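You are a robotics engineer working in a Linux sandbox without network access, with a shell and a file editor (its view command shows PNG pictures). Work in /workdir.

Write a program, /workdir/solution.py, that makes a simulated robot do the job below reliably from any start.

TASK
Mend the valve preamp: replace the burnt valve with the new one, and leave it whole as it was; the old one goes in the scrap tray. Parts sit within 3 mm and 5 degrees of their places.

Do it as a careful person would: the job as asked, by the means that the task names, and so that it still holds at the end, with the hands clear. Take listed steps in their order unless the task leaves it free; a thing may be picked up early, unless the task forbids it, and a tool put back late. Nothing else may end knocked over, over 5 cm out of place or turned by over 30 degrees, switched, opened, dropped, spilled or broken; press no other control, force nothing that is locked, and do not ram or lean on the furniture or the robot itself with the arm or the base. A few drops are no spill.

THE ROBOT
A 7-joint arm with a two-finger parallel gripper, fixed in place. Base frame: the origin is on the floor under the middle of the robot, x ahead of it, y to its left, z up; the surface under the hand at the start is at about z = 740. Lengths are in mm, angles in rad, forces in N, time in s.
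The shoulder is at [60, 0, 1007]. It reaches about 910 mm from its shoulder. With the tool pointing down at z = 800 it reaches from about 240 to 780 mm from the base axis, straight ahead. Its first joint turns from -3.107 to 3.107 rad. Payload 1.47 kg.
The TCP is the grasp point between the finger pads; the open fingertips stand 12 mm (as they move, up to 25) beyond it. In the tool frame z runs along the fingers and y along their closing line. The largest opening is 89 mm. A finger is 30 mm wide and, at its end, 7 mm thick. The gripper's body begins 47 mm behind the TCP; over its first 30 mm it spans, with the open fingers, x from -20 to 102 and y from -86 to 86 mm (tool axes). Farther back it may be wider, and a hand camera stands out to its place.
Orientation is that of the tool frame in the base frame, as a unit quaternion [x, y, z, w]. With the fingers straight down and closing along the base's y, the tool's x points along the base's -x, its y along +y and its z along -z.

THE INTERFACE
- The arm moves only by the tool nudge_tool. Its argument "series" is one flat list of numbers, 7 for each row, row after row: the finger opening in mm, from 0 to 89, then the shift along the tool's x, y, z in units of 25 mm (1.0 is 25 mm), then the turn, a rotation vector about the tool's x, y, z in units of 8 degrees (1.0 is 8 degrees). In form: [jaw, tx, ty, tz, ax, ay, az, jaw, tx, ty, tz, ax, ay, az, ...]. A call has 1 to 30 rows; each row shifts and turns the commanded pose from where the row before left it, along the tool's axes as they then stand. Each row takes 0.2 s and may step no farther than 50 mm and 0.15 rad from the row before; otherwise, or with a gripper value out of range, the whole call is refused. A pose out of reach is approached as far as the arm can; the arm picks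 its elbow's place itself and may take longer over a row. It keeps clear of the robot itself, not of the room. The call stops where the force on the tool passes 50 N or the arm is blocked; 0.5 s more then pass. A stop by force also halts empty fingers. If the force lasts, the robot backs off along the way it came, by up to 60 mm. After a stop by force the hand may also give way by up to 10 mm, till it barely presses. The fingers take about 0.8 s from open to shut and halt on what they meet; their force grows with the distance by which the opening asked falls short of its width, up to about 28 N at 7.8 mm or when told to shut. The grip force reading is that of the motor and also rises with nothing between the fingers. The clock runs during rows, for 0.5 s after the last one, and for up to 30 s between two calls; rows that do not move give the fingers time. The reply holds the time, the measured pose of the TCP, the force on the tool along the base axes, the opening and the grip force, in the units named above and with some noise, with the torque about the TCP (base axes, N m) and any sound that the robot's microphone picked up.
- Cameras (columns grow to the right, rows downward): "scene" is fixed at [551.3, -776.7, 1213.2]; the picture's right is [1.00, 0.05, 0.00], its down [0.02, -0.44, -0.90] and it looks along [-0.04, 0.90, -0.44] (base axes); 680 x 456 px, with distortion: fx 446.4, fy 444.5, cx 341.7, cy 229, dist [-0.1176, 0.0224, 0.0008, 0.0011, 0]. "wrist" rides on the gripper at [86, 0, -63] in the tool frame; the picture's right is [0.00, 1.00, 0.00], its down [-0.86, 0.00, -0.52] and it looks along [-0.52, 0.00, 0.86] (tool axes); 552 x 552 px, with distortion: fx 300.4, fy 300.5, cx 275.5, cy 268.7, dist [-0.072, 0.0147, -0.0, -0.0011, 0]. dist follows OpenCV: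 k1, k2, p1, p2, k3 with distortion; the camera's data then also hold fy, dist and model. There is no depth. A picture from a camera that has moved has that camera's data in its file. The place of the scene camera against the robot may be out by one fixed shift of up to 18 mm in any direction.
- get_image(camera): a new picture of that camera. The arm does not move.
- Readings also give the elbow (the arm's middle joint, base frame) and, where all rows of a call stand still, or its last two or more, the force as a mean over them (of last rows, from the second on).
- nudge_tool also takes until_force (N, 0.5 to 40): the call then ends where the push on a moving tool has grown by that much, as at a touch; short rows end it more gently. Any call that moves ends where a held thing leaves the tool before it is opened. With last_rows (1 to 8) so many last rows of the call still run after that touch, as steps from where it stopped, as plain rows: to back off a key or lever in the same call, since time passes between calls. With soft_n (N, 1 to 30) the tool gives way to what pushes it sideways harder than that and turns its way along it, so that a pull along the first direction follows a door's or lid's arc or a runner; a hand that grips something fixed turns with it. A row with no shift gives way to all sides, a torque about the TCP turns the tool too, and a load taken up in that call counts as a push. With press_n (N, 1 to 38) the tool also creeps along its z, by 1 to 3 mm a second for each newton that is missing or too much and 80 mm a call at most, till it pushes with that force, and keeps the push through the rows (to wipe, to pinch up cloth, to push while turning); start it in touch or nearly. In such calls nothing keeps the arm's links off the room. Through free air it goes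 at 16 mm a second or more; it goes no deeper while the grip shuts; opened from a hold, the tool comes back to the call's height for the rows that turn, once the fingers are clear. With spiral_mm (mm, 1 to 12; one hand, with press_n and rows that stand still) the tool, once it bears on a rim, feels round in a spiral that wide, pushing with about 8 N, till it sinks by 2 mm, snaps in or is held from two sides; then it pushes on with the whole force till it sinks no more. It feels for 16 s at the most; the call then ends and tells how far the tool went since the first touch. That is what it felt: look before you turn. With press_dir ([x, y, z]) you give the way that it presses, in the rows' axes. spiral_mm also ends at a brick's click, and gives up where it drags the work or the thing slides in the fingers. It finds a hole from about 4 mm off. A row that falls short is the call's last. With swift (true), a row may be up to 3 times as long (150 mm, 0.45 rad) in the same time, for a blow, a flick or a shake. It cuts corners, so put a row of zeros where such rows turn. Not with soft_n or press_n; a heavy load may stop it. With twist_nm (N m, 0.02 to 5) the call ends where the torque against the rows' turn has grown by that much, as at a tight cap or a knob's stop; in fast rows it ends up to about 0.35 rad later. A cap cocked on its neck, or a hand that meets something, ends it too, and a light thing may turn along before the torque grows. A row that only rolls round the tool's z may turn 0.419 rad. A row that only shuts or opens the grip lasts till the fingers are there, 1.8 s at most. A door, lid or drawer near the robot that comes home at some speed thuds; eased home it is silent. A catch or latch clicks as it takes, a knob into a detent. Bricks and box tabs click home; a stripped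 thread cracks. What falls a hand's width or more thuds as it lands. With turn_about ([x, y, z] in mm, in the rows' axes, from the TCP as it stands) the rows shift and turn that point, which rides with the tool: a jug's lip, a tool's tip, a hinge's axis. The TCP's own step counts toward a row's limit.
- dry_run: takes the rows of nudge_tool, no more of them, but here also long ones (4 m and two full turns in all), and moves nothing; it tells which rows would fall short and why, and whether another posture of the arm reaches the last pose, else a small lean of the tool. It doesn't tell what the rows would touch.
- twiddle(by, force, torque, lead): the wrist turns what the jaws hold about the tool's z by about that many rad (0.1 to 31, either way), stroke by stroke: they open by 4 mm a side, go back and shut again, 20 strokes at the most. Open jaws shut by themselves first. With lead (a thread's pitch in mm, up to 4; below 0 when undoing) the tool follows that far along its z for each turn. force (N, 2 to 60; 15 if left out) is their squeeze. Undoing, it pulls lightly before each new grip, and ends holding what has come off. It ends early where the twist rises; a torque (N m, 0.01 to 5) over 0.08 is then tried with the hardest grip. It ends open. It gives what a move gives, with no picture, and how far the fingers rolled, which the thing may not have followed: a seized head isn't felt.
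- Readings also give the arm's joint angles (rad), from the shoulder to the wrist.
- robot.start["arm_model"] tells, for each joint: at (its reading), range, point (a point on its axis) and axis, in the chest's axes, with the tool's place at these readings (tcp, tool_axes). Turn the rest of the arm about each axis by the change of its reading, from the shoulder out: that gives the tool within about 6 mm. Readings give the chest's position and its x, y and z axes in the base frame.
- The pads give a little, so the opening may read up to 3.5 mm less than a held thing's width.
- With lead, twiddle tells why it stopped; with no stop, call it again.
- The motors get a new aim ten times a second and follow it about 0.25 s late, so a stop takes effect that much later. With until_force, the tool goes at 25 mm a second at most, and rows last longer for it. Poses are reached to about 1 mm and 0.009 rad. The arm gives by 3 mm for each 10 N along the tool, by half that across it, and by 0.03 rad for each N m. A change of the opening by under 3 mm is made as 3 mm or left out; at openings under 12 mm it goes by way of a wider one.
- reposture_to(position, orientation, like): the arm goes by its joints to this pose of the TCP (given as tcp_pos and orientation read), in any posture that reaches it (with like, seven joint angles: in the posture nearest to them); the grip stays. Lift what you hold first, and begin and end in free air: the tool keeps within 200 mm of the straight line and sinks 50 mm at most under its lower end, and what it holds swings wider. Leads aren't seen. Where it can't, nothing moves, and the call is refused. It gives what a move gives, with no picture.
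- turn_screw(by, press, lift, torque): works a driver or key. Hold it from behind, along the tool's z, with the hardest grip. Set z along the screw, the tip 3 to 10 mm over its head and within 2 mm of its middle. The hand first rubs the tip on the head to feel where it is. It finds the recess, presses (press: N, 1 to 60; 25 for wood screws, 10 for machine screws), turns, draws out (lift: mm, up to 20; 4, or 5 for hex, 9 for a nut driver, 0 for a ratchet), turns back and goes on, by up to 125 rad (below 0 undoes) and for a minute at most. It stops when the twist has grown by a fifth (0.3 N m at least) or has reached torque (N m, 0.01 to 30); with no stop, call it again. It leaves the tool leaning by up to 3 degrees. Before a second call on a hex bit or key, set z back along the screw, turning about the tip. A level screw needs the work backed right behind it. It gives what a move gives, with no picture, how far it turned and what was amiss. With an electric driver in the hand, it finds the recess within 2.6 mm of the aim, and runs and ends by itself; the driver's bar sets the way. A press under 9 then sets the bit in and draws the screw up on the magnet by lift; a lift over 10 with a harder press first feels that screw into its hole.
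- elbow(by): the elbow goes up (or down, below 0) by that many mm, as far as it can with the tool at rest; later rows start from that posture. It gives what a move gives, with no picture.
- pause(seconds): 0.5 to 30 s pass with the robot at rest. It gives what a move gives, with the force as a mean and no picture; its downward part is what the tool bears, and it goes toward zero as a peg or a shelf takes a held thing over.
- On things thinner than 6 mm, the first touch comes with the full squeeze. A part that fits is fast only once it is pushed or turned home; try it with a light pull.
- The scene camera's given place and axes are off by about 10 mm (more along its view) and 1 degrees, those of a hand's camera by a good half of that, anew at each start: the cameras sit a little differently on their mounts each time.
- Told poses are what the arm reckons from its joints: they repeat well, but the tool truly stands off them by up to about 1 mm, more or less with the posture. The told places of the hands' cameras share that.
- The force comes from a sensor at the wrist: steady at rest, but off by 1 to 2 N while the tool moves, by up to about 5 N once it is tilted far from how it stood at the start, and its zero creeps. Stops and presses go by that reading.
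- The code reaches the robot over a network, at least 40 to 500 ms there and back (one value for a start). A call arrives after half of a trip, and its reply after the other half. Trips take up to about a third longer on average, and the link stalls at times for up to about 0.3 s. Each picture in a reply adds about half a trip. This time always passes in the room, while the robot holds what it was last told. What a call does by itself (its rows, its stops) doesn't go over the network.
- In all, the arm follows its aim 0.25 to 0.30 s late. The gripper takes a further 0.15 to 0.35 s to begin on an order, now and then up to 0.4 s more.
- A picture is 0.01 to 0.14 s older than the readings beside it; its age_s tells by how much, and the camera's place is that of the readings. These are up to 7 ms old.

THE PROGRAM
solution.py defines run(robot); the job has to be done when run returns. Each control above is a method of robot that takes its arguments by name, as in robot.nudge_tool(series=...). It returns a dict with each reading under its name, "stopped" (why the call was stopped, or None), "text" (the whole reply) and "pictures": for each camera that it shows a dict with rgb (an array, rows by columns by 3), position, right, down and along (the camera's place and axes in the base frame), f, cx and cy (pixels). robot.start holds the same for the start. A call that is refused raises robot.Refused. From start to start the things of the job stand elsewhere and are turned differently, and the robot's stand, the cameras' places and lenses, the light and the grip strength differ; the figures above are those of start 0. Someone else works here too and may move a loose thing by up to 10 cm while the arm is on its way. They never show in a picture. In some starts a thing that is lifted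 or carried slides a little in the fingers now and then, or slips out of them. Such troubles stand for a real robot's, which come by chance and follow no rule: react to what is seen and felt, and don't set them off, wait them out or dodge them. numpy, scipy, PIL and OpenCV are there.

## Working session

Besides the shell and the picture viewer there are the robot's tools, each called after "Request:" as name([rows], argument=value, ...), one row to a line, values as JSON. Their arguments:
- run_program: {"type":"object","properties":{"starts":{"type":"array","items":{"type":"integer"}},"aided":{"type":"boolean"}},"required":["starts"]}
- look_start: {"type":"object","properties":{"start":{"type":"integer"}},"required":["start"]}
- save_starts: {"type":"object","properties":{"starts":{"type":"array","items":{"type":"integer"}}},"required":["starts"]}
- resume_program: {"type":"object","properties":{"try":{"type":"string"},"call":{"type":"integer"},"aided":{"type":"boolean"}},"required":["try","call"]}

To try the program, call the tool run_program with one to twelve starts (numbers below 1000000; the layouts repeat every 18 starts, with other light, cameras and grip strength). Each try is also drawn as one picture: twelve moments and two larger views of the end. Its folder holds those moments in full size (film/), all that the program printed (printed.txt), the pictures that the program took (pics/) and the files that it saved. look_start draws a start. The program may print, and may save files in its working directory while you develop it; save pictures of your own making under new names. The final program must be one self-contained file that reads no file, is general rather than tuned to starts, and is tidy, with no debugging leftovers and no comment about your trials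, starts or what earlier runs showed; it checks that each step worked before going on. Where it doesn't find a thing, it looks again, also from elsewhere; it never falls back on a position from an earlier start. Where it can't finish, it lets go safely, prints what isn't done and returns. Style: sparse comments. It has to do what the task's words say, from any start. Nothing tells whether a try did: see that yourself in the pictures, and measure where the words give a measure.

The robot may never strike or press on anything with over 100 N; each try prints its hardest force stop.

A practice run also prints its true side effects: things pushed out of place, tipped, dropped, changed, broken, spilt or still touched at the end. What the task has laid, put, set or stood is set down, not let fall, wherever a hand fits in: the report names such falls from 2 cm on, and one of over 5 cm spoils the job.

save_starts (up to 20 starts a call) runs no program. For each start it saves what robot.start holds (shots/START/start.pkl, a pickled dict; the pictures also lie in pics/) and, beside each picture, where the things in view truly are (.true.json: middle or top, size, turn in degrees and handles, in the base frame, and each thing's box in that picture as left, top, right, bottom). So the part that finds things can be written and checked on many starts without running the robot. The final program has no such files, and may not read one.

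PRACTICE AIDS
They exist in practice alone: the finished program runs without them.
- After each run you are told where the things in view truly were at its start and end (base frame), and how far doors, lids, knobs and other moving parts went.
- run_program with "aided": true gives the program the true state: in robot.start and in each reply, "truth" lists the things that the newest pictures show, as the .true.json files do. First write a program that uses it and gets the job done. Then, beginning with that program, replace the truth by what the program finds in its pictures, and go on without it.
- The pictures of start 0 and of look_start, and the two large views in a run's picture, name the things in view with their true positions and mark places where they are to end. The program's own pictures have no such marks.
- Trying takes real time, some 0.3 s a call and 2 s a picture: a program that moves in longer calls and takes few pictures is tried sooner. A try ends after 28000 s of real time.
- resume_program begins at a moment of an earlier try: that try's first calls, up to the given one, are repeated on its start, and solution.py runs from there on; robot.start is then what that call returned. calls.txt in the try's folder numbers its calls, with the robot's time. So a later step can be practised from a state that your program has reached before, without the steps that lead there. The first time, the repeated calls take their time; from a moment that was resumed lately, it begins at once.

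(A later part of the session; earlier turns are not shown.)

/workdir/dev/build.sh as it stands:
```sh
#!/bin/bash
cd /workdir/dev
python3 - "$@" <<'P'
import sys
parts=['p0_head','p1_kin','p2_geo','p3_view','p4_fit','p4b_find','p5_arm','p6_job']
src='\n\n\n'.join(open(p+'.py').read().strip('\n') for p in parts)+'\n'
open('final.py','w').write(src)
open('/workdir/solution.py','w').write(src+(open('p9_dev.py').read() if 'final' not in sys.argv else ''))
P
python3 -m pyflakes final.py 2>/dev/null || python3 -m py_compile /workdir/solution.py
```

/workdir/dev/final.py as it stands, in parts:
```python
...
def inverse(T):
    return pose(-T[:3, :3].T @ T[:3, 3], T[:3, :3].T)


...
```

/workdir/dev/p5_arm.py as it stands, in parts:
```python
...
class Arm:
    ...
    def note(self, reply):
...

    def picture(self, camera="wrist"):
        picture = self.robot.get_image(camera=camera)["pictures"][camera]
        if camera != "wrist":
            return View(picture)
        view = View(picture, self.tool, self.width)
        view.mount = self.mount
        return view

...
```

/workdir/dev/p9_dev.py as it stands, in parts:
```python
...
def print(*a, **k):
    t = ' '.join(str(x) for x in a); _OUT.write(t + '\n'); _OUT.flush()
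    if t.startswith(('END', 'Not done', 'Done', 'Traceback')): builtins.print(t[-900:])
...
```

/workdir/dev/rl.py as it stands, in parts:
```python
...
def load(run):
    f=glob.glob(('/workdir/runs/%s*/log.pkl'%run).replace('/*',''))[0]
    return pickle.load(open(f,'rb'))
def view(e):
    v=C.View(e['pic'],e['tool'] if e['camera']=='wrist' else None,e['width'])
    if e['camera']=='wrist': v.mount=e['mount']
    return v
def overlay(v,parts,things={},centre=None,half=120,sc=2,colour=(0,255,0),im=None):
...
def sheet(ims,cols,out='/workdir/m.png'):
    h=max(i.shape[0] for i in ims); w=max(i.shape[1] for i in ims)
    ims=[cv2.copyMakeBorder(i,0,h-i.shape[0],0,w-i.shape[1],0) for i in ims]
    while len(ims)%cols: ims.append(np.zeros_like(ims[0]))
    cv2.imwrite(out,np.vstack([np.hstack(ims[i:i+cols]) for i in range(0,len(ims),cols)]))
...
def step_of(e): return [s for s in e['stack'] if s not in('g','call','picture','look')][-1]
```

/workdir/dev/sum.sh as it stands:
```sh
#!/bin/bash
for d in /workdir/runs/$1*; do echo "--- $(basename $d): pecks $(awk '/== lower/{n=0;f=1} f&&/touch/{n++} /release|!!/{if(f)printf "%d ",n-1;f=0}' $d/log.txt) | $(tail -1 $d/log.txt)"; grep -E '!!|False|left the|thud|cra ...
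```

View /workdir/m.png

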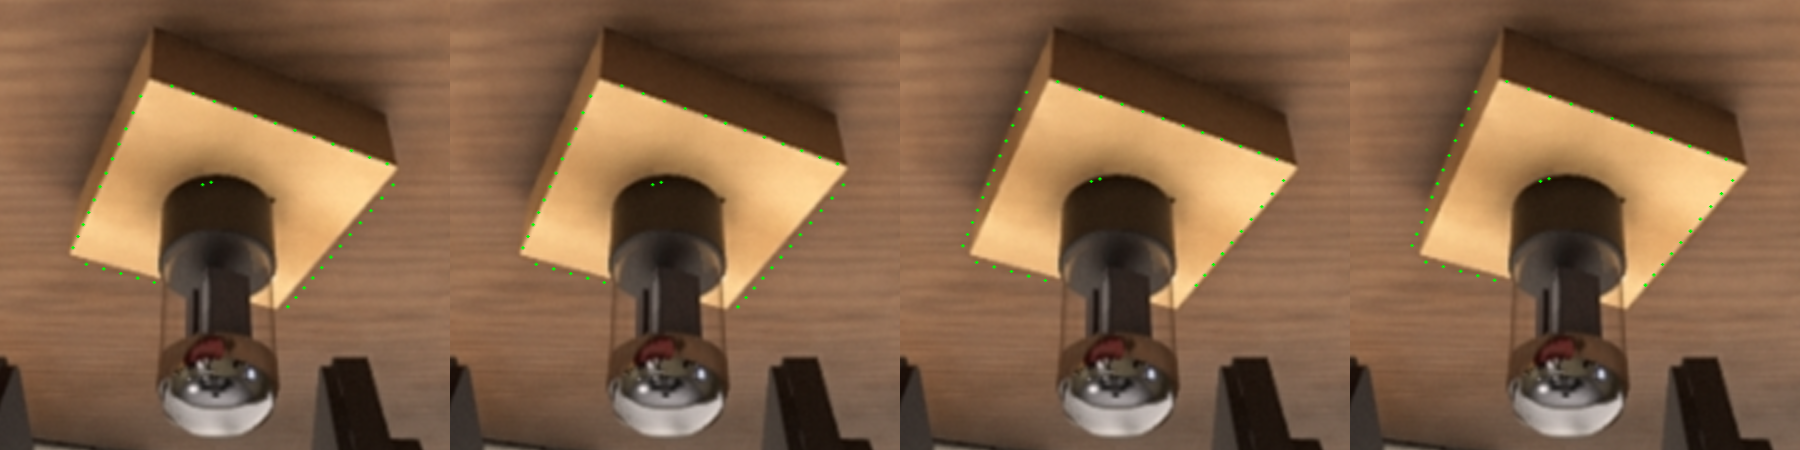

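```bash
cd /workdir/dev; python3 - <<'P'
from rl import *
import os
for d in sorted(glob.glob('/workdir/runs/020_*')):
    L=pickle.load(open(d+'/log.pkl','rb')); M=[(i,C.inverse(e['tool'])@view(e).told,e['pic'].get('age_s')) for i,e in enumerate(L) if e['camera']=='wrist']
    med=np.median([m[1][:3,3] for m in M],0)
    print(os.path.basename(d),' '.join('%d:%.1f(%s)'%(i,np.linalg.norm(m[:3,3]-med),step_of(L[i])[:6]) for i,m,a in M if np.linalg.norm(m[:3,3]-med)>0.5), 'age',np.round(np.percentile([m[2] or 0 for m in M],[0,100]),2))
print(L[3]['pic'].keys())
P
grep -n -B3 -A3 '^157\|^ *157 ' /workdir/runs/020_start33/calls.txt | cut -c1-220
```

```text
020_start19 1:1.1(look_d) 2:0.8(look_d) 3:0.8(look_d) 4:1.3(look_d) 5:1.5(look_d) 6:0.8(look_d) 7:0.9(calibr) 8:0.7(calibr) 9:1.1(calibr) 10:1.3(look_r) 11:0.7(look_r) 12:1.2(look_r) 13:1.2(pick) 14:1.3(hover) 15:0.6(lower) 16:1.1(lower) 17:1.1(releas) 18:0.7(pick) 19:0.6(hover) 20:0.6(releas) 21:1.2(pick) 22:1.0(hover) 23:0.9(releas) 24:1.5(pick) 25:0.9(hover) 26:0.9(releas) 27:1.4(read_s) 28:0.7(pick) 29:1.5(hover) 30:0.9(releas) 31:1.2(read_s) 32:0.7(pick) 33:0.5(hover) 34:0.7(releas) 35:1.1(read_s) 36:1.5(pick) 37:0.8(hover) 38:0.5(releas) 39:0.9(pick) 40:1.2(hover) 41:1.2(releas) age [0.09 0.12]
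020_start23 1:0.7(look_d) 2:0.7(look_d) 3:0.7(look_d) 4:0.9(look_d) 5:1.1(look_d) 6:0.9(calibr) 7:0.6(calibr) 8:0.7(calibr) 9:0.6(look_r) 10:0.7(look_r) 11:1.3(look_r) 12:0.7(pick) 13:0.8(hover) 14:1.0(releas) 15:1.2(pick) 16:0.9(hover) 18:1.2(pick) 19:0.8(hover) 20:0.8(releas) 21:0.8(pick) 22:0.9(hover) 23:0.8(releas) 24:1.4(pick) 25:0.8(hover) 26:1.0(releas) 27:1.2(read_s) 28:0.9(pick) 29:1.6(hover) 30:1.4(releas) 31:1.0(read_s) 32:0.9(pick) 33:0.8(hover) 34:0.6(releas) 35:0.6(pick) 36:0.5(hover) 37:0.9(releas) age [0.08 0.11]
020_start28 2:0.8(look_d) 3:0.5(look_d) 5:1.1(look_d) 7:1.3(calibr) 8:1.1(calibr) 9:0.6(calibr) 10:1.0(look_r) 11:1.2(look_r) 12:0.8(look_r) 13:0.6(pick) 14:1.4(hover) 15:0.5(lower) 16:1.1(lower) 17:0.6(releas) 18:1.0(pick) 19:0.9(hover) 20:1.3(releas) 21:0.7(pick) 22:0.9(hover) 23:0.8(releas) 24:1.2(pick) 25:0.6(hover) 26:1.1(releas) 29:1.1(read_s) 30:1.1(read_s) 31:0.7(pick) 32:1.2(hover) 33:0.9(releas) 35:1.0(pick) 36:1.0(hover) 37:0.7(releas) 38:0.8(pick) 39:1.0(hover) 40:0.6(releas) age [0.02 0.05]
020_start29 1:0.7(look_d) 2:0.7(look_d) 3:0.8(look_d) 4:1.9(look_d) 5:0.8(look_d) 6:3.1(look_d) 8:0.8(calibr) 9:1.1(calibr) 10:0.9(look_r) 11:1.1(look_r) 12:1.1(look_r) 14:0.7(look_d) 15:0.8(look_d) 16:0.9(look_d) 17:1.2(look_d) 19:1.2(look_r) 21:1.0(pick) 22:0.8(hover) 23:1.3(releas) 24:0.8(pick) 25:0.8(hover) 26:1.2(releas) 27:0.5(pick) 29:0.7(releas) 31:0.8(hover) 32:0.8(releas) 33:1.5(pick) 34:1.1(hover) 35:1.1(hover) 36:1.2(releas) 37:1.3(read_s) 39:0.8(hover) 40:0.8(releas) 41:1.1(read_s) 44:0.8(releas) 45:1.5(pick) 46:0.8(hover) 47:0.6(releas) age [0.01 0.04]
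020_start30 1:0.5(look_d) 2:0.7(look_d) 3:0.6(look_d) 4:0.6(look_d) 5:0.8(look_d) 6:1.1(look_d) 8:0.8(calibr) 9:0.6(calibr) 10:0.7(look_r) 11:0.9(look_r) 12:0.7(look_r) 13:0.9(pick) 14:0.6(hover) 15:0.7(releas) 16:0.6(pick) 18:0.7(lower) 19:0.7(releas) 20:0.5(pick) 21:0.5(hover) 22:0.6(releas) 23:0.9(pick) 24:0.6(hover) 25:0.7(releas) 26:1.4(pick) 27:0.9(hover) 28:1.1(releas) 29:2.5(read_s) 31:0.7(hover) 32:0.9(releas) 33:0.9(read_s) 34:0.6(pick) 35:0.5(hover) 36:0.8(lower) 37:0.7(lower) 38:0.7(releas) 40:1.0(look_r) 41:1.0(look_r) 42:1.0(look_r) 43:0.8(look_r) 44:0.7(look_r) 45:1.1(look_r) 46:1.0(pick) 47:1.0(hover) 48:1.1(releas) age [0.02 0.05]
020_start32 1:1.2(look_d) 2:1.0(look_d) 3:0.8(look_d) 4:0.7(look_d) 5:1.2(look_d) 6:1.6(look_d) 7:2.0(look_d) 8:1.5(calibr) 9:1.3(calibr) 10:0.9(calibr) 11:1.5(look_r) 12:1.2(look_r) 13:1.7(look_r) 14:1.2(pick) 15:1.7(hover) 16:1.5(releas) 17:0.8(pick) 18:1.0(hover) 19:0.9(releas) 20:1.2(pick) 21:1.4(hover) 22:1.1(releas) 23:0.8(pick) 25:0.9(releas) 26:1.7(pick) 27:1.4(hover) 28:1.6(releas) 29:1.6(read_s) 30:0.7(pick) 31:1.1(hover) 32:0.8(releas) 33:0.9(read_s) 34:0.7(pick) 35:0.7(hover) 36:0.7(releas) 37:1.4(pick) 38:1.2(hover) 39:1.5(releas) age [0.1  0.13]
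020_start33 3:0.8(look_d) 4:0.8(look_d) 5:1.5(look_d) 6:1.6(calibr) 7:1.1(calibr) 8:1.2(calibr) 10:1.3(look_r) 11:1.5(look_r) 12:0.8(pick) 13:1.1(hover) 14:1.5(releas) 15:1.4(pick) 16:0.9(hover) 17:0.9(lower) 18:0.7(releas) 19:1.0(pick) 20:1.3(hover) 21:1.1(releas) 22:1.2(pick) 23:0.9(hover) 24:1.0(releas) 25:1.6(pick) 26:1.7(hover) 27:2.0(releas) 28:1.8(read_s) 29:1.5(read_s) 31:0.7(reloca) 33:0.9(reloca) 36:1.0(reloca) 41:0.7(reloca) 43:0.6(reloca) age [0.1  0.13]
020_start34 1:0.8(look_d) 2:0.9(look_d) 3:0.8(look_d) 4:0.7(look_d) 5:0.7(look_d) 6:1.3(look_d) 7:2.6(look_d) 8:1.6(calibr) 9:0.5(calibr) 10:0.7(calibr) 11:0.9(look_r) 13:0.8(look_r) 14:1.0(pick) 15:0.5(hover) 16:0.9(releas) 17:0.6(pick) 18:1.0(hover) 19:1.0(releas) 20:0.7(pick) 21:1.2(hover) 22:0.5(look_r) 23:1.0(look_r) 24:0.9(look_r) 25:1.0(pick) 28:1.1(pick) 29:1.1(hover) 30:1.0(releas) 31:0.7(read_s) 32:0.9(pick) 33:0.6(hover) 34:0.9(releas) 35:0.8(read_s) 36:0.7(pick) 37:0.8(hover) 38:1.0(releas) 39:0.8(pick) age [0.02 0.05]
dict_keys(['position', 'right', 'down', 'along', 'f', 'cx', 'cy', 'fy', 'dist', 'model', 'age_s', 'rgb'])
154-154 225.2 s get_image
155-155 227.3 s reposture_to
156-156 228.6 s nudge_tool
157:157 228.6 s get_image
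158-158 229.8 s nudge_tool
159-159 235.8 s reposture_to
160-160 235.9 s get_image
```

```bash
cd /workdir; python3 - <<'P'
s=open('dev/p5_arm.py').read()
s=s.replace('''    def picture(self, camera="wrist"):
        picture =''','''    def picture(self, camera="wrist"):
        """A picture, taken once the arm has come to rest."""
        self.note(self.robot.pause(seconds=0.5))
        picture =''')
open('dev/p5_arm.py','w').write(s)
s=open('dev/p9_dev.py').read()
s=s.replace("#INJECT\n","#INJECT\nimport os; print(os.getcwd(), os.listdir('.'))\n")
open('dev/p9_dev.py','w').write(s)
P
dev/build.sh; grep -B12 -A6 'stripe ' runs/020_start32/log.txt | grep -E '==|stripe|confirm' | cut -c1-120
```

```text
   confirm(tray) True share 0.76 moved [ 0.5  1.6 -0.4] -0.2 [0.0s]
== lower() t=218 call 138
   confirm(old valve) True share 0.68 moved [ 1.4  0.7 -0.2] 0.2 [0.0s]
== find_stripe(new valve) t=231 call 149
   confirm(holder) True share 1.00 moved [0.6 0.6 0.2] 0.0 [0.0s]
   confirm(new valve) True share 0.90 moved [ 1.  -0.7 -0.3] 0.0 [0.0s]
   stripe -9.6 contrast 1.74
== put_in(new valve) t=237 call 151
== pick(new valve) t=237 call 151
   confirm(holder) True share 0.68 moved [-1.4 -1.4 -0. ] -0.1 [0.0s]
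   confirm(preamp) True share 0.79 moved [-0.5 -0.5  0.4] -0.1 [0.0s]
== lower() t=258 call 165
   confirm(new valve) True share 0.79 moved [ 0.1  0.1 -0.4] 0.0 [0.0s]
== find_stripe(new valve) t=272 call 176
   confirm(preamp) True share 0.82 moved [ 0.2 -0.2 -0.1] -0.0 [0.0s]
   confirm(new valve) True share 0.72 moved [0.3 0.5 0.3] -0.0 [0.0s]
   stripe 1.3 contrast 1.49
== push_home(new valve) t=274 call 178
== put_in(can) t=286 call 185
== pick(can) t=286 call 185
```

Request:
run_program(starts=[33,36,38,39,40,42], aided=true)

```text
start 33: the program ran to its end; ended at 599 s after 432 calls; force stops 0; side effects: none; picture: runs/021_start33/film.png
truly, at the start (base frame, mm): valve preamp middle [196.0, 579.0, 792.0], turned -42.0 degrees; new valve middle [278.0, 712.0, 755.0], turned -111.0 degrees; shield can middle [151.0, 604.0, 843.0], turned -42.0 degrees; guard cage middle [151.0, 604.0, 855.0], turned -42.0 degrees; scrap tray top [383.0, 405.0, 744.0], turned -29.0 degrees; scrap tray middle [383.0, 405.0, 752.0], turned -29.0 degrees
truly, at the end (base frame, mm): valve preamp middle [196.0, 580.0, 792.0], turned -43.0 degrees; shield can middle [151.0, 604.0, 843.0], turned -43.0 degrees; guard cage middle [151.0, 604.0, 855.0], turned -42.0 degrees; burnt valve middle [382.0, 403.0, 759.0], turned -127.0 degrees; scrap tray top [383.0, 405.0, 744.0], turned -29.0 degrees; valve holder middle [264.0, 794.0, 751.0], turned -69.0 degrees; scrap tray middle [383.0, 405.0, 752.0], turned -29.0 degrees
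END t=599 calls 432 pics 56 cpu 45

start 36: the program ran to its end; ended at 1182 s after 665 calls; force stops 0; side effects: none; picture: runs/021_start36/film.png
truly, at the start (base frame, mm): valve preamp middle [442.0, -6.0, 792.0], turned -105.0 degrees; new valve middle [485.0, 259.0, 755.0], turned -69.0 degrees; shield can middle [444.0, 46.0, 843.0], turned -105.0 degrees; guard cage middle [444.0, 46.0, 855.0], turned -105.0 degrees; scrap tray top [601.0, -271.0, 744.0], turned -67.0 degrees; scrap tray middle [601.0, -271.0, 752.0], turned -67.0 degrees
truly, at the end (base frame, mm): valve preamp middle [442.0, -6.0, 792.0], turned -105.0 degrees; new valve middle [619.0, 172.0, 771.0], turned 49.0 degrees; shield can middle [649.0, -29.0, 783.0], turned -105.0 degrees; guard cage middle [424.0, 420.0, 801.0], turned -105.0 degrees; burnt valve middle [596.0, -271.0, 759.0], turned -156.0 degrees; scrap tray top [601.0, -271.0, 744.0], turned -67.0 degrees; valve holder middle [591.0, 220.0, 751.0], turned -90.0 degrees; preamp leaflet middle [867.0, 28.0, 873.0], turned -70.0 degrees
Not done: the new valve is not in its place; the can is not in its place; the cage is not in its place (nothing bears the new valve).
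END t=1182 calls 664 pics 79 cpu 127

start 38: the program ran to its end; ended at 705 s after 462 calls; force stops 0; side effects: none; picture: runs/021_start38/film.png
truly, at the start (base frame, mm): valve preamp middle [433.0, 78.0, 792.0], turned -122.0 degrees; new valve middle [453.0, 258.0, 755.0], turned -27.0 degrees; shield can middle [450.0, 127.0, 843.0], turned -122.0 degrees; guard cage middle [450.0, 127.0, 855.0], turned -122.0 degrees; scrap tray top [517.0, -191.0, 744.0], turned -65.0 degrees; scrap tray middle [517.0, -191.0, 752.0], turned -65.0 degrees
truly, at the end (base frame, mm): valve preamp middle [433.0, 78.0, 792.0], turned -122.0 degrees; shield can middle [450.0, 127.0, 843.0], turned -122.0 degrees; guard cage middle [450.0, 127.0, 855.0], turned -122.0 degrees; burnt valve middle [518.0, -193.0, 759.0], turned -42.0 degrees; scrap tray top [517.0, -191.0, 744.0], turned -65.0 degrees; valve holder middle [592.0, 270.0, 751.0], turned -90.0 degrees
END t=705 calls 462 pics 56 cpu 57

start 39: the program ran to its end; ended at 699 s after 432 calls; force stops 0; side effects: none; picture: runs/021_start39/film.png
truly, at the start (base frame, mm): valve preamp middle [369.0, 527.0, 792.0], turned -46.0 degrees; new valve middle [194.0, 710.0, 755.0], turned 72.0 degrees; shield can middle [326.0, 555.0, 843.0], turned -46.0 degrees; guard cage middle [326.0, 555.0, 855.0], turned -46.0 degrees; scrap tray top [639.0, 385.0, 744.0], turned -30.0 degrees; scrap tray middle [639.0, 385.0, 752.0], turned -30.0 degrees
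truly, at the end (base frame, mm): valve preamp middle [369.0, 527.0, 792.0], turned -46.0 degrees; shield can middle [326.0, 555.0, 843.0], turned -42.0 degrees; guard cage middle [326.0, 555.0, 855.0], turned -46.0 degrees; burnt valve middle [636.0, 381.0, 759.0], turned 49.0 degrees; scrap tray top [639.0, 385.0, 744.0], turned -30.0 degrees; valve holder middle [297.0, 750.0, 751.0], turned -45.0 degrees
END t=699 calls 430 pics 58 cpu 62

start 40: the program ran to its end; ended at 453 s after 298 calls; force stops 0; side effects: none; picture: runs/021_start40/film.png
truly, at the start (base frame, mm): valve preamp middle [321.0, 375.0, 792.0], turned -49.0 degrees; new valve middle [144.0, 475.0, 755.0], turned -151.0 degrees; shield can middle [280.0, 405.0, 843.0], turned -49.0 degrees; guard cage middle [280.0, 405.0, 855.0], turned -49.0 degrees; scrap tray top [579.0, 423.0, 744.0], turned -13.0 degrees
truly, at the end (base frame, mm): valve preamp middle [321.0, 375.0, 792.0], turned -49.0 degrees; shield can middle [280.0, 405.0, 843.0], turned -49.0 degrees; guard cage middle [280.0, 405.0, 855.0], turned -49.0 degrees; burnt valve middle [579.0, 424.0, 759.0], turned -102.0 degrees; scrap tray top [579.0, 423.0, 744.0], turned -13.0 degrees; scrap tray middle [579.0, 423.0, 752.0], turned -13.0 degrees; valve holder middle [262.0, 714.0, 751.0], turned -45.0 degrees
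END t=453 calls 298 pics 37 cpu 40

start 42: the program ran to its end; ended at 716 s after 379 calls; force stops 0; side effects: none; picture: runs/021_start42/film.png
truly, at the start (base frame, mm): valve preamp middle [612.0, 60.0, 792.0], turned -109.0 degrees; new valve middle [608.0, 316.0, 755.0], turned 34.0 degrees; shield can middle [617.0, 112.0, 843.0], turned -109.0 degrees; guard cage middle [617.0, 112.0, 855.0], turned -109.0 degrees; scrap tray top [833.0, -161.0, 744.0], turned -59.0 degrees
truly, at the end (base frame, mm): valve preamp middle [612.0, 60.0, 792.0], turned -109.0 degrees; shield can middle [617.0, 112.0, 843.0], turned -105.0 degrees; guard cage middle [617.0, 112.0, 855.0], turned -109.0 degrees; burnt valve middle [838.0, -157.0, 759.0], turned 23.0 degrees; scrap tray top [833.0, -161.0, 744.0], turned -59.0 degrees; valve holder middle [790.0, 320.0, 751.0], turned -90.0 degrees
END t=716 calls 377 pics 55 cpu 59
```

```bash
cd /workdir; head -1 runs/021_start33/log.txt; sed -i 's/put_in|stand_up|lay_handy|recover/put_in|stand_up|lay_handy|recover|plan|find_stripe|set_aside/' dev/sum.sh; dev/sum.sh 021 130 14
```

```text
/workdir/runs/021_start33 ['log.txt', '.link', 'solution.py', 'printed.txt', 'pics']
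--- 021_start33: pecks 0 2 0 0 0 0 0 0 0 3 0  | END t=599 calls 432 pics 56 cpu 45
--- 021_start36: pecks 11 0 0 0 0 0 1 0 -1 -1 -1 -1 -1 -1 -1 -1 -1 -1 -1 -1 -1 18  | END t=1182 calls 664 pics 79 cpu 127
   confirm(new valve) False share 0.29 moved [0. 0. 0.] 0.0 [0.1s]
   confirm(new valve) False share 0.42 moved [0. 0. 0.] 0.0 [0.2s]
   !! pick(new valve): the new valve was not where it had been
   !! lower(): nothing bears the new valve
   !! lower(): the new valve does not go down
--- 021_start38: pecks 0 18 2 0 0 0 0 3 0  | END t=705 calls 462 pics 56 cpu 57
   !! lower(): the new valve does not go down
   confirm(cage) False share 0.07 moved [0. 0. 0.] 0.0 [0.1s]
   !! pick(cage): the cage was not where it had been
--- 021_start39: pecks 0 0 0 0 0 3 0 2 0  | END t=699 calls 430 pics 58 cpu 62
      [358] nudge_tool [608.   91.9 914.8] F [-0.6  0.3 -0.2] w 0.0 heard None | stopped in row 3: the held thing left the tool; t
   !! pick(cage): the cage has left the hand
   confirm(cage) False share 0.11 moved [0. 0. 0.] 0.0 [0.1s]
   !! pick(cage): the cage was not where it had been
--- 021_start40: pecks 0 0 0 0 0 4 0  | END t=453 calls 298 pics 37 cpu 40
--- 021_start42: pecks 1 0 0 0 2 0 2 0  | END t=716 calls 377 pics 55 cpu 59
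   confirm(cage) False share 0.06 moved [0. 0. 0.] 0.0 [0.1s]
   !! pick(cage): the cage was not where it had been
```

```bash
cd /workdir; sed -n '1,/release(holder)/p' runs/021_start36/log.txt | grep -v -E 'picture|search' | cut -c1-180 | tail -32; echo ......; sed -n '/find_stripe/,$p' runs/021_start36/log.txt | cut -c1-180 | head -75
```

```text
/workdir/runs/021_start36 ['log.txt', '.link', 'solution.py', 'printed.txt', 'pics']
== survey() t=0 call 0
   calibrate() share 0.79 mount [-0.7  1.3  2.4] [ 0.2 -0.  -0.3] preamp [443.   45.4 740. ] yaw -105.0 tilt 0.0 | truth [444.0, 46.0, 855.0] yaw -105.0 tilt 0 [0.9s]
== hunt(new valve) t=56 call 32
   best_rest(new valve) starts 14 share 0.69 [506.2 273.9 754.7] yaw -146.4 tilt 90.8 middle [484.6 259.4 754.3] | truth [485.0, 259.0, 755.0] yaw -69.0 tilt 92 [1.0s]
== stand_up(new valve) t=83 call 41
   plan(new valve,holder) tilt 45 spin 0 target [589.3 219.8 763. ] yaw -60.0 tilt 0.0 [0.3s]
== pick(new valve) t=83 call 41
   confirm(new valve) True share 0.34 moved [-0.   0.  -0.4] -0.0 [0.2s]
   plan(new valve,holder) tilt 45 spin 0 target [589.3 219.8 763. ] yaw -60.0 tilt 0.0 [0.1s]
   follow() share 0.89 (first 0.89) moved [ 0.1 -0.4 -1.1] rot [ 0.  -0.2  0. ] middle [588.6 220.1 830.1] | truth [590.0, 218.0, 830.0] yaw -68.0 tilt 1 [0.0s]
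   confirm(holder) True share 0.98 moved [ 0.2  0.2 -0.4] 0.0 [0.0s]
== lower() t=126 call 65
      [73] nudge_tool [597.2 207.4 823.8] F [-0.2 -0.4  0.2] w 28.4 heard None | stopped in row 8: touch; the commanded pose now li
   follow() share 0.90 (first 0.90) moved [ 0.2 -0.2  0. ] rot [ 0.  -0.2  0. ] middle [589.2 220.1 802.5] | truth [590.0, 218.0, 802.0] yaw -68.0 tilt 1 [0.0s]
      [82] nudge_tool [599.5 207.1 823.8] F [ 0.  -0.4  0.1] w 28.4 heard None | stopped in row 5: touch; the commanded pose now li
      [89] nudge_tool [598.5 208.8 823.5] F [ 0.  -0.6  0.4] w 28.4 heard None | stopped in row 5: touch; the commanded pose now li
      [96] nudge_tool [598.1 208.  823.8] F [-0.1 -0.6 -0.2] w 28.4 heard None | stopped in row 5: touch; the commanded pose now li
   follow() share 0.92 (first 0.92) moved [-0.2  0.  -0.2] rot [ 0.  -0.1 -0. ] middle [589.4 220.9 802.2] | truth [591.0, 219.0, 802.0] yaw -68.0 tilt 1 [0.0s]
      [105] nudge_tool [596.1 206.8 823.9] F [-0.3 -0.6 -0.2] w 28.4 heard None | stopped in row 5: touch; the commanded pose now li
      [112] nudge_tool [596.6 205.5 823.7] F [-0.2 -0.7  0. ] w 28.4 heard None | stopped in row 5: touch; the commanded pose now li
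      [119] nudge_tool [597.9 205.4 823.9] F [-0.2 -0.7  0. ] w 28.4 heard None | stopped in row 5: touch; the commanded pose now li
   follow() share 0.90 (first 0.90) moved [0.1 0.  0. ] rot [ 0.  -0.1  0. ] middle [589.7 218.6 802.5] | truth [591.0, 217.0, 803.0] yaw -68.0 tilt 1 [0.0s]
      [125] nudge_tool [600.8 206.6 823.7] F [-0.3 -0.4  0.3] w 28.4 heard None | stopped in row 5: touch; the commanded pose now li
      [128] nudge_tool [599.6 208.  823.7] F [ 0.1 -0.2  0. ] w 28.4 heard None | stopped in row 5: touch; the commanded pose now li
      [131] nudge_tool [599.1 209.3 823.5] F [-0.5 -0.7  0.3] w 28.4 heard None | stopped in row 5: touch; the commanded pose now li
   follow() share 0.91 (first 0.91) moved [ 0.2 -0.1 -0.3] rot [ 0.  -0.1  0. ] middle [590.9 222.5 802.1] | truth [592.0, 221.0, 802.0] yaw -68.0 tilt 1 [0.0s]
      [140] nudge_tool [597.6 209.4 822.4] F [-0.4 -0.8 -1.2] w 28.4 heard None | stopped in row 5: touch; the commanded pose now li
      [147] nudge_tool [597.1 209.7 813.8] F [-0.5 -1.   0.3] w 28.4 heard None | stopped in row 11: touch; the commanded pose now l
   confirm(new valve) True share 0.57 moved [-0.1  1.9 -0.6] 0.0 [0.1s]
   release(holder) new valve [589.3 221.9 762.1] yaw -60.0 tilt 0.0 [0.1s]
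......
== find_stripe(new valve) t=392 call 233
      [238] picture #30
   confirm(holder) True share 1.00 moved [0.2 0.1 0. ] -0.1 [0.0s]
   confirm(new valve) True share 0.82 moved [ 0.2 -0.6 -0.4] 0.0 [0.0s]
   stripe -5.2 contrast 0.95
== put_in(new valve) t=401 call 238
   plan(new valve,preamp) tilt -0 spin -150 target [443.   45.8 815.2] yaw -105.0 tilt 0.0 [0.7s]
== pick(new valve) t=401 call 238
      [243] picture #31
   confirm(holder) True share 1.00 moved [-0.4  0.2 -0.1] 0.0 [0.0s]
   plan(new valve,preamp) tilt 0 spin -150 target [443.   45.8 815.2] yaw -105.0 tilt 0.0 [0.0s]
      [252] picture #32
   follow() share 0.61 (first 0.32) moved [ 6.8  3.9 -8.6] rot [ 0.  -0.1 -0. ] middle [444.8  38.7 874.4] | truth [443.0, 45.0, 884.0] yaw -107.0 tilt 0 [3.3s]
   confirm(preamp) True share 0.96 moved [-0.1  0.   0.3] 0.1 [0.0s]
== lower() t=428 call 252
      [256] nudge_tool [442.2  53.7 883.6] F [-0.3 -0.1  0.8] w 28.4 heard None | stopped in row 12: touch; the commanded pose now l
      [260] picture #33
   confirm(new valve) False share 0.29 moved [0. 0. 0.] 0.0 [0.1s]
== locate(new valve) t=445 call 260
== relocate(preamp) t=445 call 260
      [263] picture #34
   search(preamp) 0.84 0.97 [443.5  45.3] -105 [1.1s]
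      [266] picture #35
      [269] picture #36
      [272] picture #37
   best_rest(new valve) starts 20 share 0.59 [523.7 184.9 754.9] yaw -151.4 tilt 92.1 middle [500.9 172.3 754. ] | truth [501.0, 173.0, 755.0] yaw 102.0 tilt 94 [1.6s]
   best_rest(new valve) starts 1933 share 0.58 [523.9 185.2 754.5] yaw -151.5 tilt 92.7 middle [501.1 172.7 753.3] | truth [501.0, 173.0, 755.0] yaw 102.0 tilt 94 [26.9s]
   release(preamp) new valve [523.9 185.2 754.5] yaw -151.5 tilt 92.7 [30.8s]
== stand_up(new valve) t=467 call 272
   !! plan(new valve,holder): the hand cannot take the new valve to the holder
== lay_handy(new valve) t=467 call 272
   plan(new valve,table) tilt 110 spin 0 target [ 405.6 -438.4  756.4] yaw 45.0 tilt 91.7 [0.5s]
== pick(new valve) t=467 call 272
      [277] picture #38
   confirm(new valve) False share 0.42 moved [0. 0. 0.] 0.0 [0.2s]
== locate(new valve) t=505 call 277
      [280] picture #39
      [283] picture #40
      [286] picture #41
   best_rest(new valve) starts 20 share 0.69 [524.5 182.4 756.2] yaw -160.1 tilt 92.7 middle [500.1 173.5 755. ] | truth [501.0, 173.0, 755.0] yaw 102.0 tilt 94 [1.5s]
   !! pick(new valve): the new valve was not where it had been
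   !! lay_handy(new valve): the new valve was not where it had been
   !! stand_up(new valve): the new valve was not where it had been
== recover(new valve) t=523 call 286
== locate(new valve) t=530 call 288
      [291] picture #42
      [294] picture #43
      [297] picture #44
   best_rest(new valve) starts 18 share 0.64 [524.8 181.5 754.9] yaw -160.8 tilt 91.7 middle [500.3 172.9 754.1] | truth [501.0, 173.0, 755.0] yaw 102.0 tilt 94 [1.3s]
== stand_up(new valve) t=544 call 297
   !! plan(new valve,holder): the hand cannot take the new valve to the holder
== lay_handy(new valve) t=544 call 297
   plan(new valve,table) tilt 110 spin 0 target [ 405.6 -438.4  756.4] yaw 45.0 tilt 91.7 [0.8s]
== pick(new valve) t=544 call 297
      [301] picture #45
   confirm(new valve) True share 0.29 moved [-1.6  0.6 -0.1] 1.1 [0.1s]
   plan(new valve,table) tilt 110 spin 0 target [ 405.6 -438.4  756.4] yaw 54.1 tilt 91.7 [0.1s]
      [312] picture #46
   follow() share 0.63 (first 0.46) moved [ 1.4  0.4 -2.2] rot [ 0.  -0.9 -0. ] middle [ 423.9 -421.3  801.7] | truth [423.0, -421.0, 802.0] yaw -53.0 tilt 94 [3.5s]
== lower() t=574 call 312
      [318] nudge_tool [ 430.3 -413.5  770.4] F [-0.3 -0.4  1. ] w 28.4 heard None | stopped in row 7: touch; the commanded pose now li
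      [322] picture #47
   confirm(new valve) True share 0.29 moved [-0.3 -0.3 -0.4] -0.1 [0.2s]
   release(table) new valve [ 405.4 -438.7  756. ] yaw 54.0 tilt 91.7 [0.2s]
== stand_up(new valve) t=595 call 322
   plan(new valve,holder) tilt 45 spin 0 target [589.2 220.3 762.6] yaw -60.0 tilt 0.0 [0.4s]
== pick(new valve) t=595 call 322
      [328] picture #48
   confirm(new valve) True share 0.37 moved [-0.4 -0.8 -0.1] 0.2 [0.1s]
   plan(new valve,holder) tilt 45 spin -0 target [589.2 220.3 762.6] yaw -60.0 tilt 0.0 [0.1s]
      [339] picture #49
   follow() share 0.73 (first 0.48) moved [-1.  -0.3  0.9] rot [ 0.  -1.4  0. ] middle [587.7 221.3 831.9] | truth [589.0, 219.0, 832.0] yaw 94.0 tilt 2 [0.6s]
   confirm(holder) True share 0.98 moved [ 0.7  0.2 -0.2] 0.1 [0.0s]
== lower() t=624 call 339
      [343] nudge_tool [598.7 205.6 820.8] F [-0.3 -0.6 -0.2] w 28.0 heard None | stopped in row 8: touch; the commanded pose now li
```

```bash
cd /workdir; rm -f m.png; python3 dev/rl.py 021_start36/ 3 1.1 14 15 31 32 33 46; sed -n '/\[343\]/,$p' runs/021_start36/log.txt | grep -v picture | cut -c1-170 | head -30
```

```text
      [343] nudge_tool [598.7 205.6 820.8] F [-0.3 -0.6 -0.2] w 28.0 heard None | stopped in row 8: touch; the commanded pose now li
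   follow() share 0.75 (first 0.69) moved [ 1.7 -0.   0.5] rot [ 0.  -0.8  0. ] middle [590.6 218.9 802.6] | truth [591.0, 218.0, 802.0] yaw 94.0 tilt 1 [0.6s]
      [348] nudge_tool [597.7 207.1 810.5] F [-0.1 -0.1 -0.1] w 28.0 heard None | stopped in row 10: touch; the commanded pose now l
   confirm(new valve) True share 0.56 moved [-0.7 -0.1 -0.5] 0.0 [0.1s]
   release(holder) new valve [589.2 220.3 761.9] yaw -59.9 tilt 0.0 [0.1s]
== find_stripe(new valve) t=646 call 352
   confirm(holder) True share 1.00 moved [-0.3  0.   0.1] -0.1 [0.0s]
   confirm(new valve) True share 0.80 moved [ 0.4 -0.5 -0.3] 0.0 [0.1s]
   stripe -42.8 contrast -0.00
   confirm(holder) True share 1.00 moved [ 0.1 -0.1  0.2] -0.1 [0.0s]
   confirm(new valve) True share 0.81 moved [-0.1  0.2 -0.1] 0.0 [0.0s]
   stripe -5.8 contrast -0.00
   confirm(holder) True share 1.00 moved [-0.3  0.  -0.1] 0.0 [0.0s]
   confirm(new valve) True share 0.85 moved [ 0.6 -0.8 -0.4] 0.0 [0.0s]
   stripe -79.2 contrast 0.07
   confirm(holder) True share 1.00 moved [0.1 0.  0. ] 0.1 [0.0s]
   confirm(new valve) True share 0.81 moved [-0.9  0.9 -0.1] 0.0 [0.0s]
   stripe 153.0 contrast 1.31
== put_in(new valve) t=673 call 367
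   plan(new valve,preamp) tilt -0 spin -135 target [443.5  45.3 815. ] yaw -105.1 tilt 0.0 [0.7s]
== pick(new valve) t=673 call 367
   confirm(holder) True share 0.97 moved [ 0.1  0.  -0.1] 0.0 [0.0s]
   plan(new valve,preamp) tilt 0 spin -135 target [443.5  45.3 815. ] yaw -105.1 tilt 0.0 [0.0s]
   follow() share 0.54 (first 0.40) moved [ 4.1  3.  -8.1] rot [ 0.3 -0.3 -0. ] middle [445.3  40.5 874.6] | truth [443.0, 45.0, 884.0] yaw -104.0 tilt 0 [3.5s]
   confirm(preamp) True share 0.87 moved [-0.9  0.7  0.3] 0.2 [0.0s]
== lower() t=698 call 381
      [385] nudge_tool [440.9  50.8 883.3] F [-0.2 -0.4  0.8] w 28.4 heard None | stopped in row 11: touch; the commanded pose now l
   follow() share 0.66 (first 0.52) moved [-6.  -5.8 -8. ] rot [-0.   0.1 -0. ] middle [438.1  53.1 841.8] | truth [440.0, 51.0, 859.0] yaw -104.0 tilt 1 [3.7s]
   !! lower(): nothing bears the new valve
   !! put_in(new valve): nothing bears the new valve
```

View /workdir/m.png

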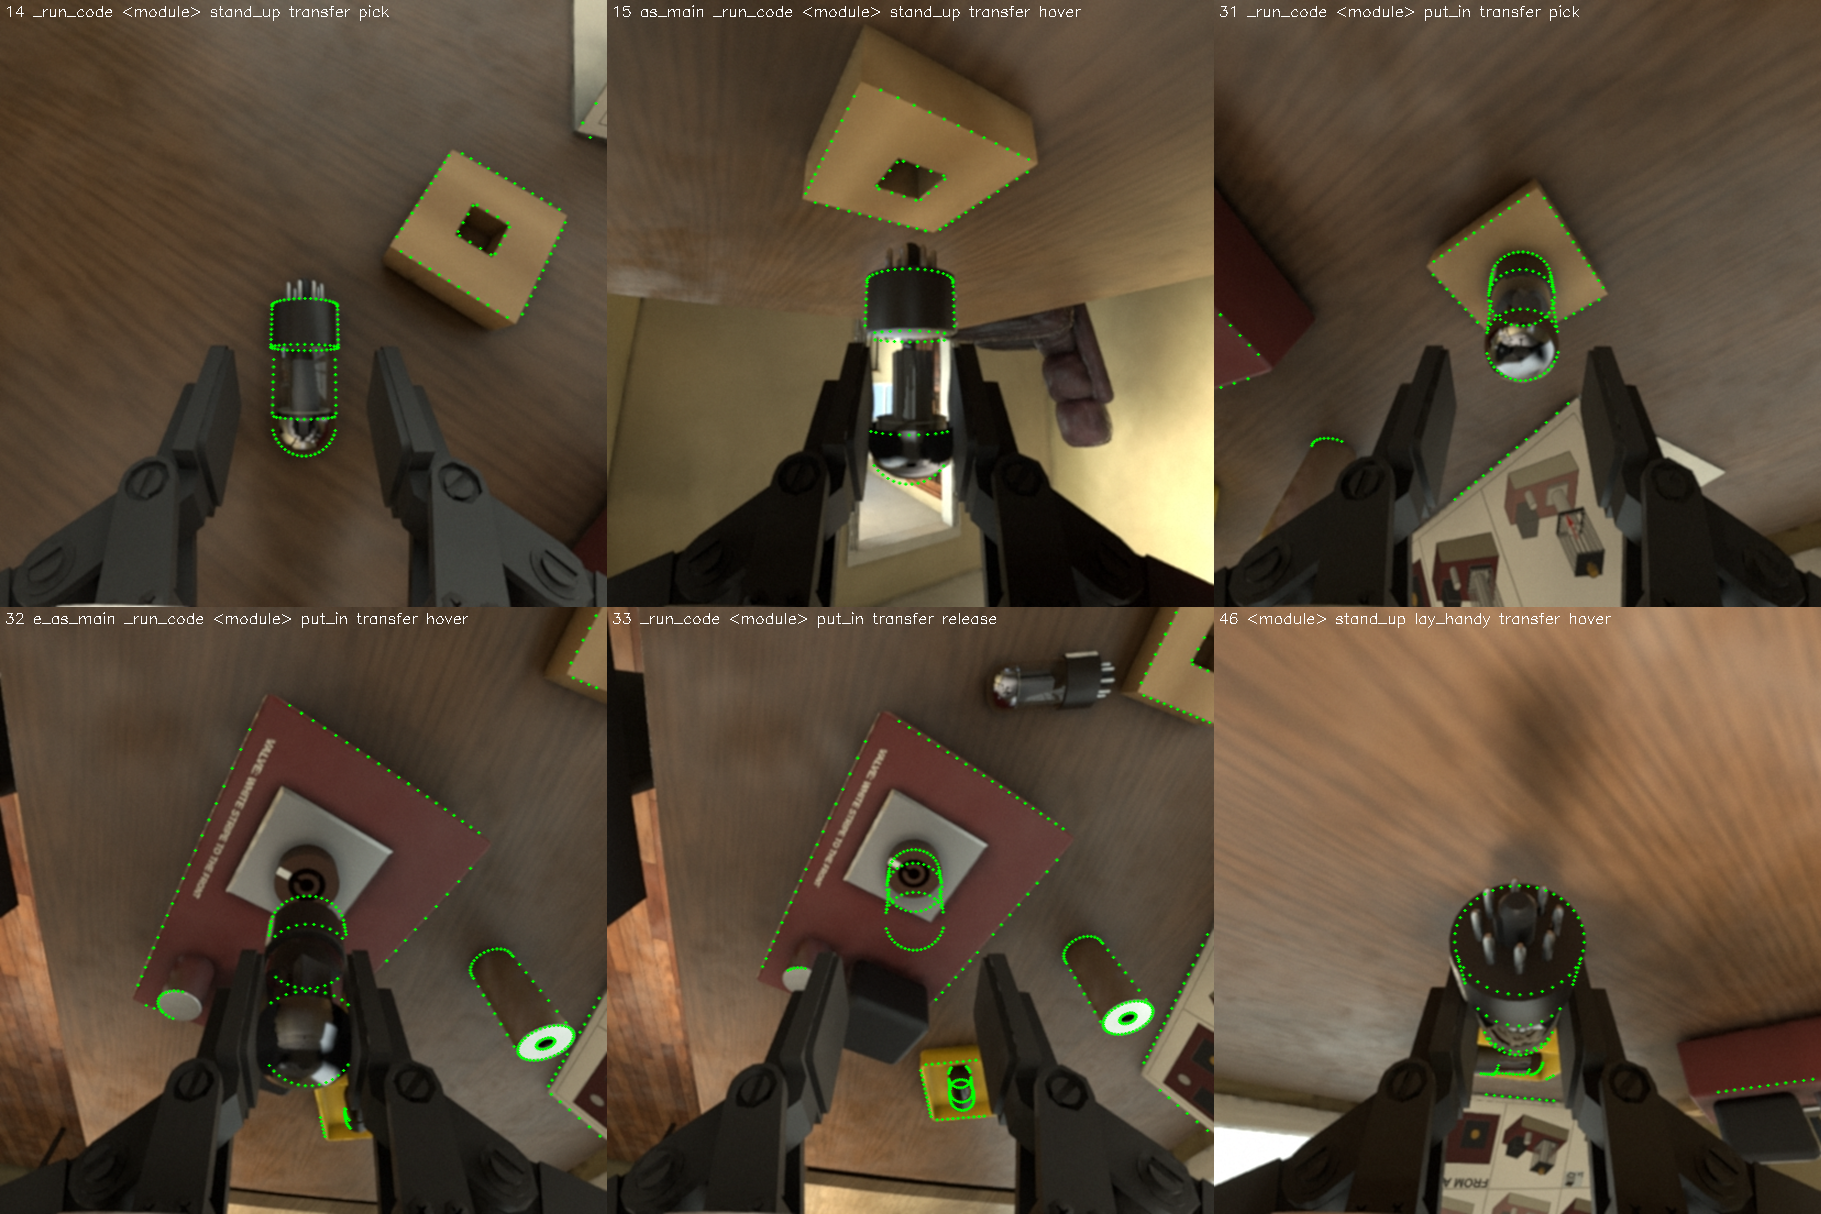

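```bash
cd /workdir; sed -n '1,/release(holder)/p' runs/021_start38/log.txt | grep -v -E 'picture|search' | cut -c1-165 | sed 's/heard None | stopped.*//' | tail -46; cat dev/t23.py | head -30
```

```text
   plan(new valve,holder) tilt 45 spin 0 target [590.7 270.  763. ] yaw -60.0 tilt 0.0 [0.4s]
== pick(new valve) t=120 call 69
   confirm(new valve) True share 0.63 moved [ 0.4 -1.1 -0.1] 0.1 [0.1s]
   plan(new valve,holder) tilt 45 spin -0 target [590.7 270.  763. ] yaw -60.0 tilt 0.0 [0.1s]
   follow() share 0.57 (first 0.32) moved [-2.1  0.2  0.3] rot [ 0.  -0.7 -0. ] middle [590.1 272.5 831.3] | truth [591.0, 273.0, 833.0] yaw -70.0 tilt 2 [3.4s]
   confirm(holder) True share 0.47 moved [ 1.5 -2.4 -0.8] -0.0 [0.1s]
== lower() t=148 call 87
      [92] nudge_tool [601.4 251.9 819.8] F [-0.6  0.1  0.5] w 28.0 
   follow() share 0.59 (first 0.59) moved [-0.1  0.4  0.1] rot [ 0. -0. -0.] middle [592.5 268.  800.8] | truth [593.0, 268.0, 802.0] yaw -70.0 tilt 2 [0.6s]
      [98] nudge_tool [602.8 251.6 820.3] F [-0.7 -0.1  0.4] w 28.0 
      [105] nudge_tool [602.3 252.6 820. ] F [-0.3 -0.1  0.4] w 28.0 
      [112] nudge_tool [600.6 252.5 819.8] F [-0.8 -0.6  0.5] w 28.0 
   follow() share 0.67 (first 0.61) moved [-0.7  0.8 -0.1] rot [ 0.  -0.2 -0. ] middle [592.2 269.7 800.6] | truth [593.0, 269.0, 802.0] yaw -70.0 tilt 2 [0.6s]
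      [118] nudge_tool [599.9 250.5 820.1] F [-0.5 -0.2  0.3] w 28.0 
      [125] nudge_tool [599.6 248.9 820.3] F [-0.3  0.   0.6] w 28.0 
      [128] nudge_tool [601.7 249.3 820. ] F [-0.5 -0.3  0.6] w 28.0 
   follow() share 0.85 (first 0.85) moved [0.4 0.4 0.1] rot [ 0.  0. -0.] middle [594.  266.2 801.1] | truth [594.0, 265.0, 803.0] yaw -70.0 tilt 2 [0.0s]
      [134] nudge_tool [603.1 250.2 820. ] F [-0.6 -0.1  0.2] w 28.0 
      [141] nudge_tool [602.7 251.9 819.8] F [-0.2 -0.1  0.4] w 28.0 
      [148] nudge_tool [601.9 252.7 820. ] F [-0.5 -0.1  0.6] w 28.0 
   follow() share 0.87 (first 0.87) moved [-0.1  0.   0.2] rot [ 0.  0. -0.] middle [594.3 270.  801.1] | truth [594.0, 269.0, 802.0] yaw -70.0 tilt 2 [0.0s]
      [153] nudge_tool [600.7 252.8 819.8] F [-0.4 -0.2  0.7] w 28.0 
      [160] nudge_tool [599.5 252.2 819.7] F [-0.4 -0.3  0.4] w 28.0 
      [164] nudge_tool [598.1 251.3 820.2] F [-0.6  0.   0.7] w 28.0 
   follow() share 0.91 (first 0.91) moved [-0.2  0.1 -0.1] rot [ 0.  0. -0.] middle [590.  269.  801.5] | truth [590.0, 268.0, 803.0] yaw -70.0 tilt 1 [0.0s]
      [169] nudge_tool [598.  250.2 820.4] F [-0.2  0.   0.6] w 28.0 
      [173] nudge_tool [597.9 249.  820.3] F [-0.2 -0.2  0.3] w 28.0 
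      [180] nudge_tool [599.  248.9 820.5] F [-0.4 -0.3  0.4] w 28.0 
   follow() share 0.89 (first 0.89) moved [0.2 0.1 0. ] rot [ 0. -0. -0.] middle [591.3 265.9 801.1] | truth [591.0, 265.0, 803.0] yaw -70.0 tilt 1 [0.0s]
      [187] nudge_tool [600.3 247.2 820.4] F [-0.6 -0.3  0.7] w 28.0 
      [191] nudge_tool [601.7 248.3 820.1] F [-0.4 -0.5  0.7] w 28.0 
      [195] nudge_tool [602.4 248.7 820.4] F [-0.2 -0.3  0.8] w 28.0 
   !! lower(): the new valve does not go down
   !! stand_up(new valve): the new valve does not go down
== recover(new valve) t=278 call 195
== stand_up(new valve) t=281 call 196
   plan(new valve,holder) tilt 46 spin 0 target [592.3 267.6 762.2] yaw -60.0 tilt 0.0 [0.1s]
   follow() share 0.89 (first 0.89) moved [-0.  -0.1 -0.2] rot [ 0. -0.  0.] middle [592.1 267.7 830.1] | truth [592.0, 266.0, 831.0] yaw -70.0 tilt 1 [0.0s]
   confirm(holder) True share 0.98 moved [-0.9  1.3 -1. ] -0.2 [0.0s]
== lower() t=284 call 199
      [207] nudge_tool [599.5 251.3 820.1] F [-0.2 -0.3  0.7] w 28.0 
   follow() share 0.89 (first 0.89) moved [0.2 0.2 0.1] rot [ 0. -0. -0.] middle [591.6 268.7 801.5] | truth [591.0, 268.0, 803.0] yaw -70.0 tilt 1 [0.0s]
      [216] nudge_tool [600.4 251.5 820.1] F [-0.6 -0.2  0.6] w 28.0 
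      [219] nudge_tool [599.9 253.3 809.8] F [-0.6 -0.4  0.8] w 28.0 
   confirm(new valve) True share 0.82 moved [ 1.3  0.2 -0.8] 0.0 [0.1s]
   release(holder) new valve [592.7 269.  760.5] yaw -60.2 tilt 0.0 [0.1s]
from rl import *
import os
TN={'cage':'guard cage','can':'shield can','old valve':'burnt valve','new valve':'new valve'}; MID={'cage':61,'can':43.5}
def cases(pats):
    for d in sorted(sum([glob.glob('/workdir/runs/%s*'%p) for p in pats],[])):
        if not os.path.exists(d+'/log.pkl'): continue
        L=pickle.load(open(d+'/log.pkl','rb')); last=None
        for i,e in enumerate(L):
            if not e['held']: last=None; continue
            if last is None: last=e['in_hand']; first=True
            else: first=False
            t=next((t for t in e['truth'] or [] if t['name']==TN[e['held']] and 'centre' in t),None)
            if t and step_of(e) in('hover','lower'): yield os.path.basename(d),i,e,last,t,first
if __name__=='__main__':
    rows={}
    for run,i,e,ih,t,first in cases(sys.argv[1:]):
        if not first: continue
        T=e['tool']@ih; n=e['held']; d=np.array(t['centre'])-C.carry(T,MID.get(n,26)*C.UP); dl=e['tool'][:3,:3].T@d
        tilt=np.degrees(np.arccos(np.clip(T[2,2],-1,1))); g=np.degrees(np.arctan2(ih[0,2],-ih[2,2]))
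        rows.setdefault(n,[]).append(np.r_[dl,t['tilt']-tilt])
        if np.abs(dl).max()>2.6 or abs(t['tilt']-tilt)>2.6: print(run,i,n,'grasp %.0f'%g,'err(tool)',dl.round(1),'tilt true %s pred %.0f'%(t['tilt'],tilt))
    for n,r in rows.items(): r=np.array(r); print(n,len(r),'median',np.median(r,0).round(1),'mad',(1.48*np.median(np.abs(r-np.median(r,0)),0)).round(1))
```

```bash
cd /workdir; grep -E 'calib|survey|search|best_rest|hunt' runs/021_start38/log.txt | cut -c1-170 | head -12; rm -f m.png; cd dev; python3 - <<'P'
from rl import *
L=load('021_start38/'); idx=[i for i,e in enumerate(L) if e['held']=='new valve'][:9]; ims=[]
for i in (idx[0],idx[1],idx[3],idx[7]):
    e=L[i]; v=view(e); parts=dict(e['things']); parts[e['held']]=e['tool']@e['in_hand']
    ims.append(overlay(v,parts,sc=1.6)[0:720,220:660]); print(i,(C.inverse(e['tool'])@v.told)[:3,3],e['pic']['age_s'])
sheet(ims,4)
import os
for d in sorted(glob.glob('/workdir/runs/021_*')):
    L=pickle.load(open(d+'/log.pkl','rb')); M=np.array([(C.inverse(e['tool'])@view(e).told)[:3,3] for e in L if e['camera']=='wrist']); print(M.std(0))
P
```

```text
== survey() t=0 call 0
   calibrate() share 0.85 mount [ 3.9 -1.6 -3.9] [-0.1 -0.3  0.1] preamp [450.4 127.4 740. ] yaw -122.1 tilt 0.0 | truth [450.0, 127.0, 855.0] yaw -122.0 tilt 0 [1.3s]
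   search(leaflet) 0.74 0.96 [809.6  68.3] -72 [3.5s]
   search(tray) 0.99 0.87 [ 518.1 -187.4] 115 | truth [517.0, -191.0, 752.0] yaw -65.0 tilt 0 [1.6s]
   search(holder) 1.00 1.00 [590.7 270. ] -0 | truth [590.0, 270.0, 751.0] yaw -90.0 tilt 0 [2.0s]
== hunt(new valve) t=54 call 35
   best_rest(new valve) starts 14 share 0.67 [460.5 284.  754.7] yaw -104.3 tilt 90.9 middle [453.9 258.8 754.3] | truth [453.0, 258.0, 755.0] yaw -27.0 tilt 92 [1.1s]
   best_rest(cage) starts 25 share 0.84 [417.2 365.8 739.6] yaw 55.4 tilt 0.3 middle [416.9 365.7 800.6] | truth [416.0, 365.0, 801.0] yaw -125.0 tilt 0 [1.8s]
   best_rest(cage) starts 21 share 0.85 [417.5 365.2 739.1] yaw 55.5 tilt 0.2 middle [417.3 365.3 800.1] | truth [416.0, 365.0, 801.0] yaw -125.0 tilt 0 [1.5s]
15 [ 85.91   1.19 -63.61] 0.096
18 [ 86.21  -0.99 -62.81] 0.083
20 [ 85.81  -1.   -62.75] 0.102
24 [ 85.94  -1.22 -62.95] 0.116
[0.63 0.75 0.21]
[0.53 0.93 0.28]
[0.71 0.84 0.29]
[0.46 0.62 0.22]
[0.71 0.75 0.36]
[0.66 0.6  0.25]
```

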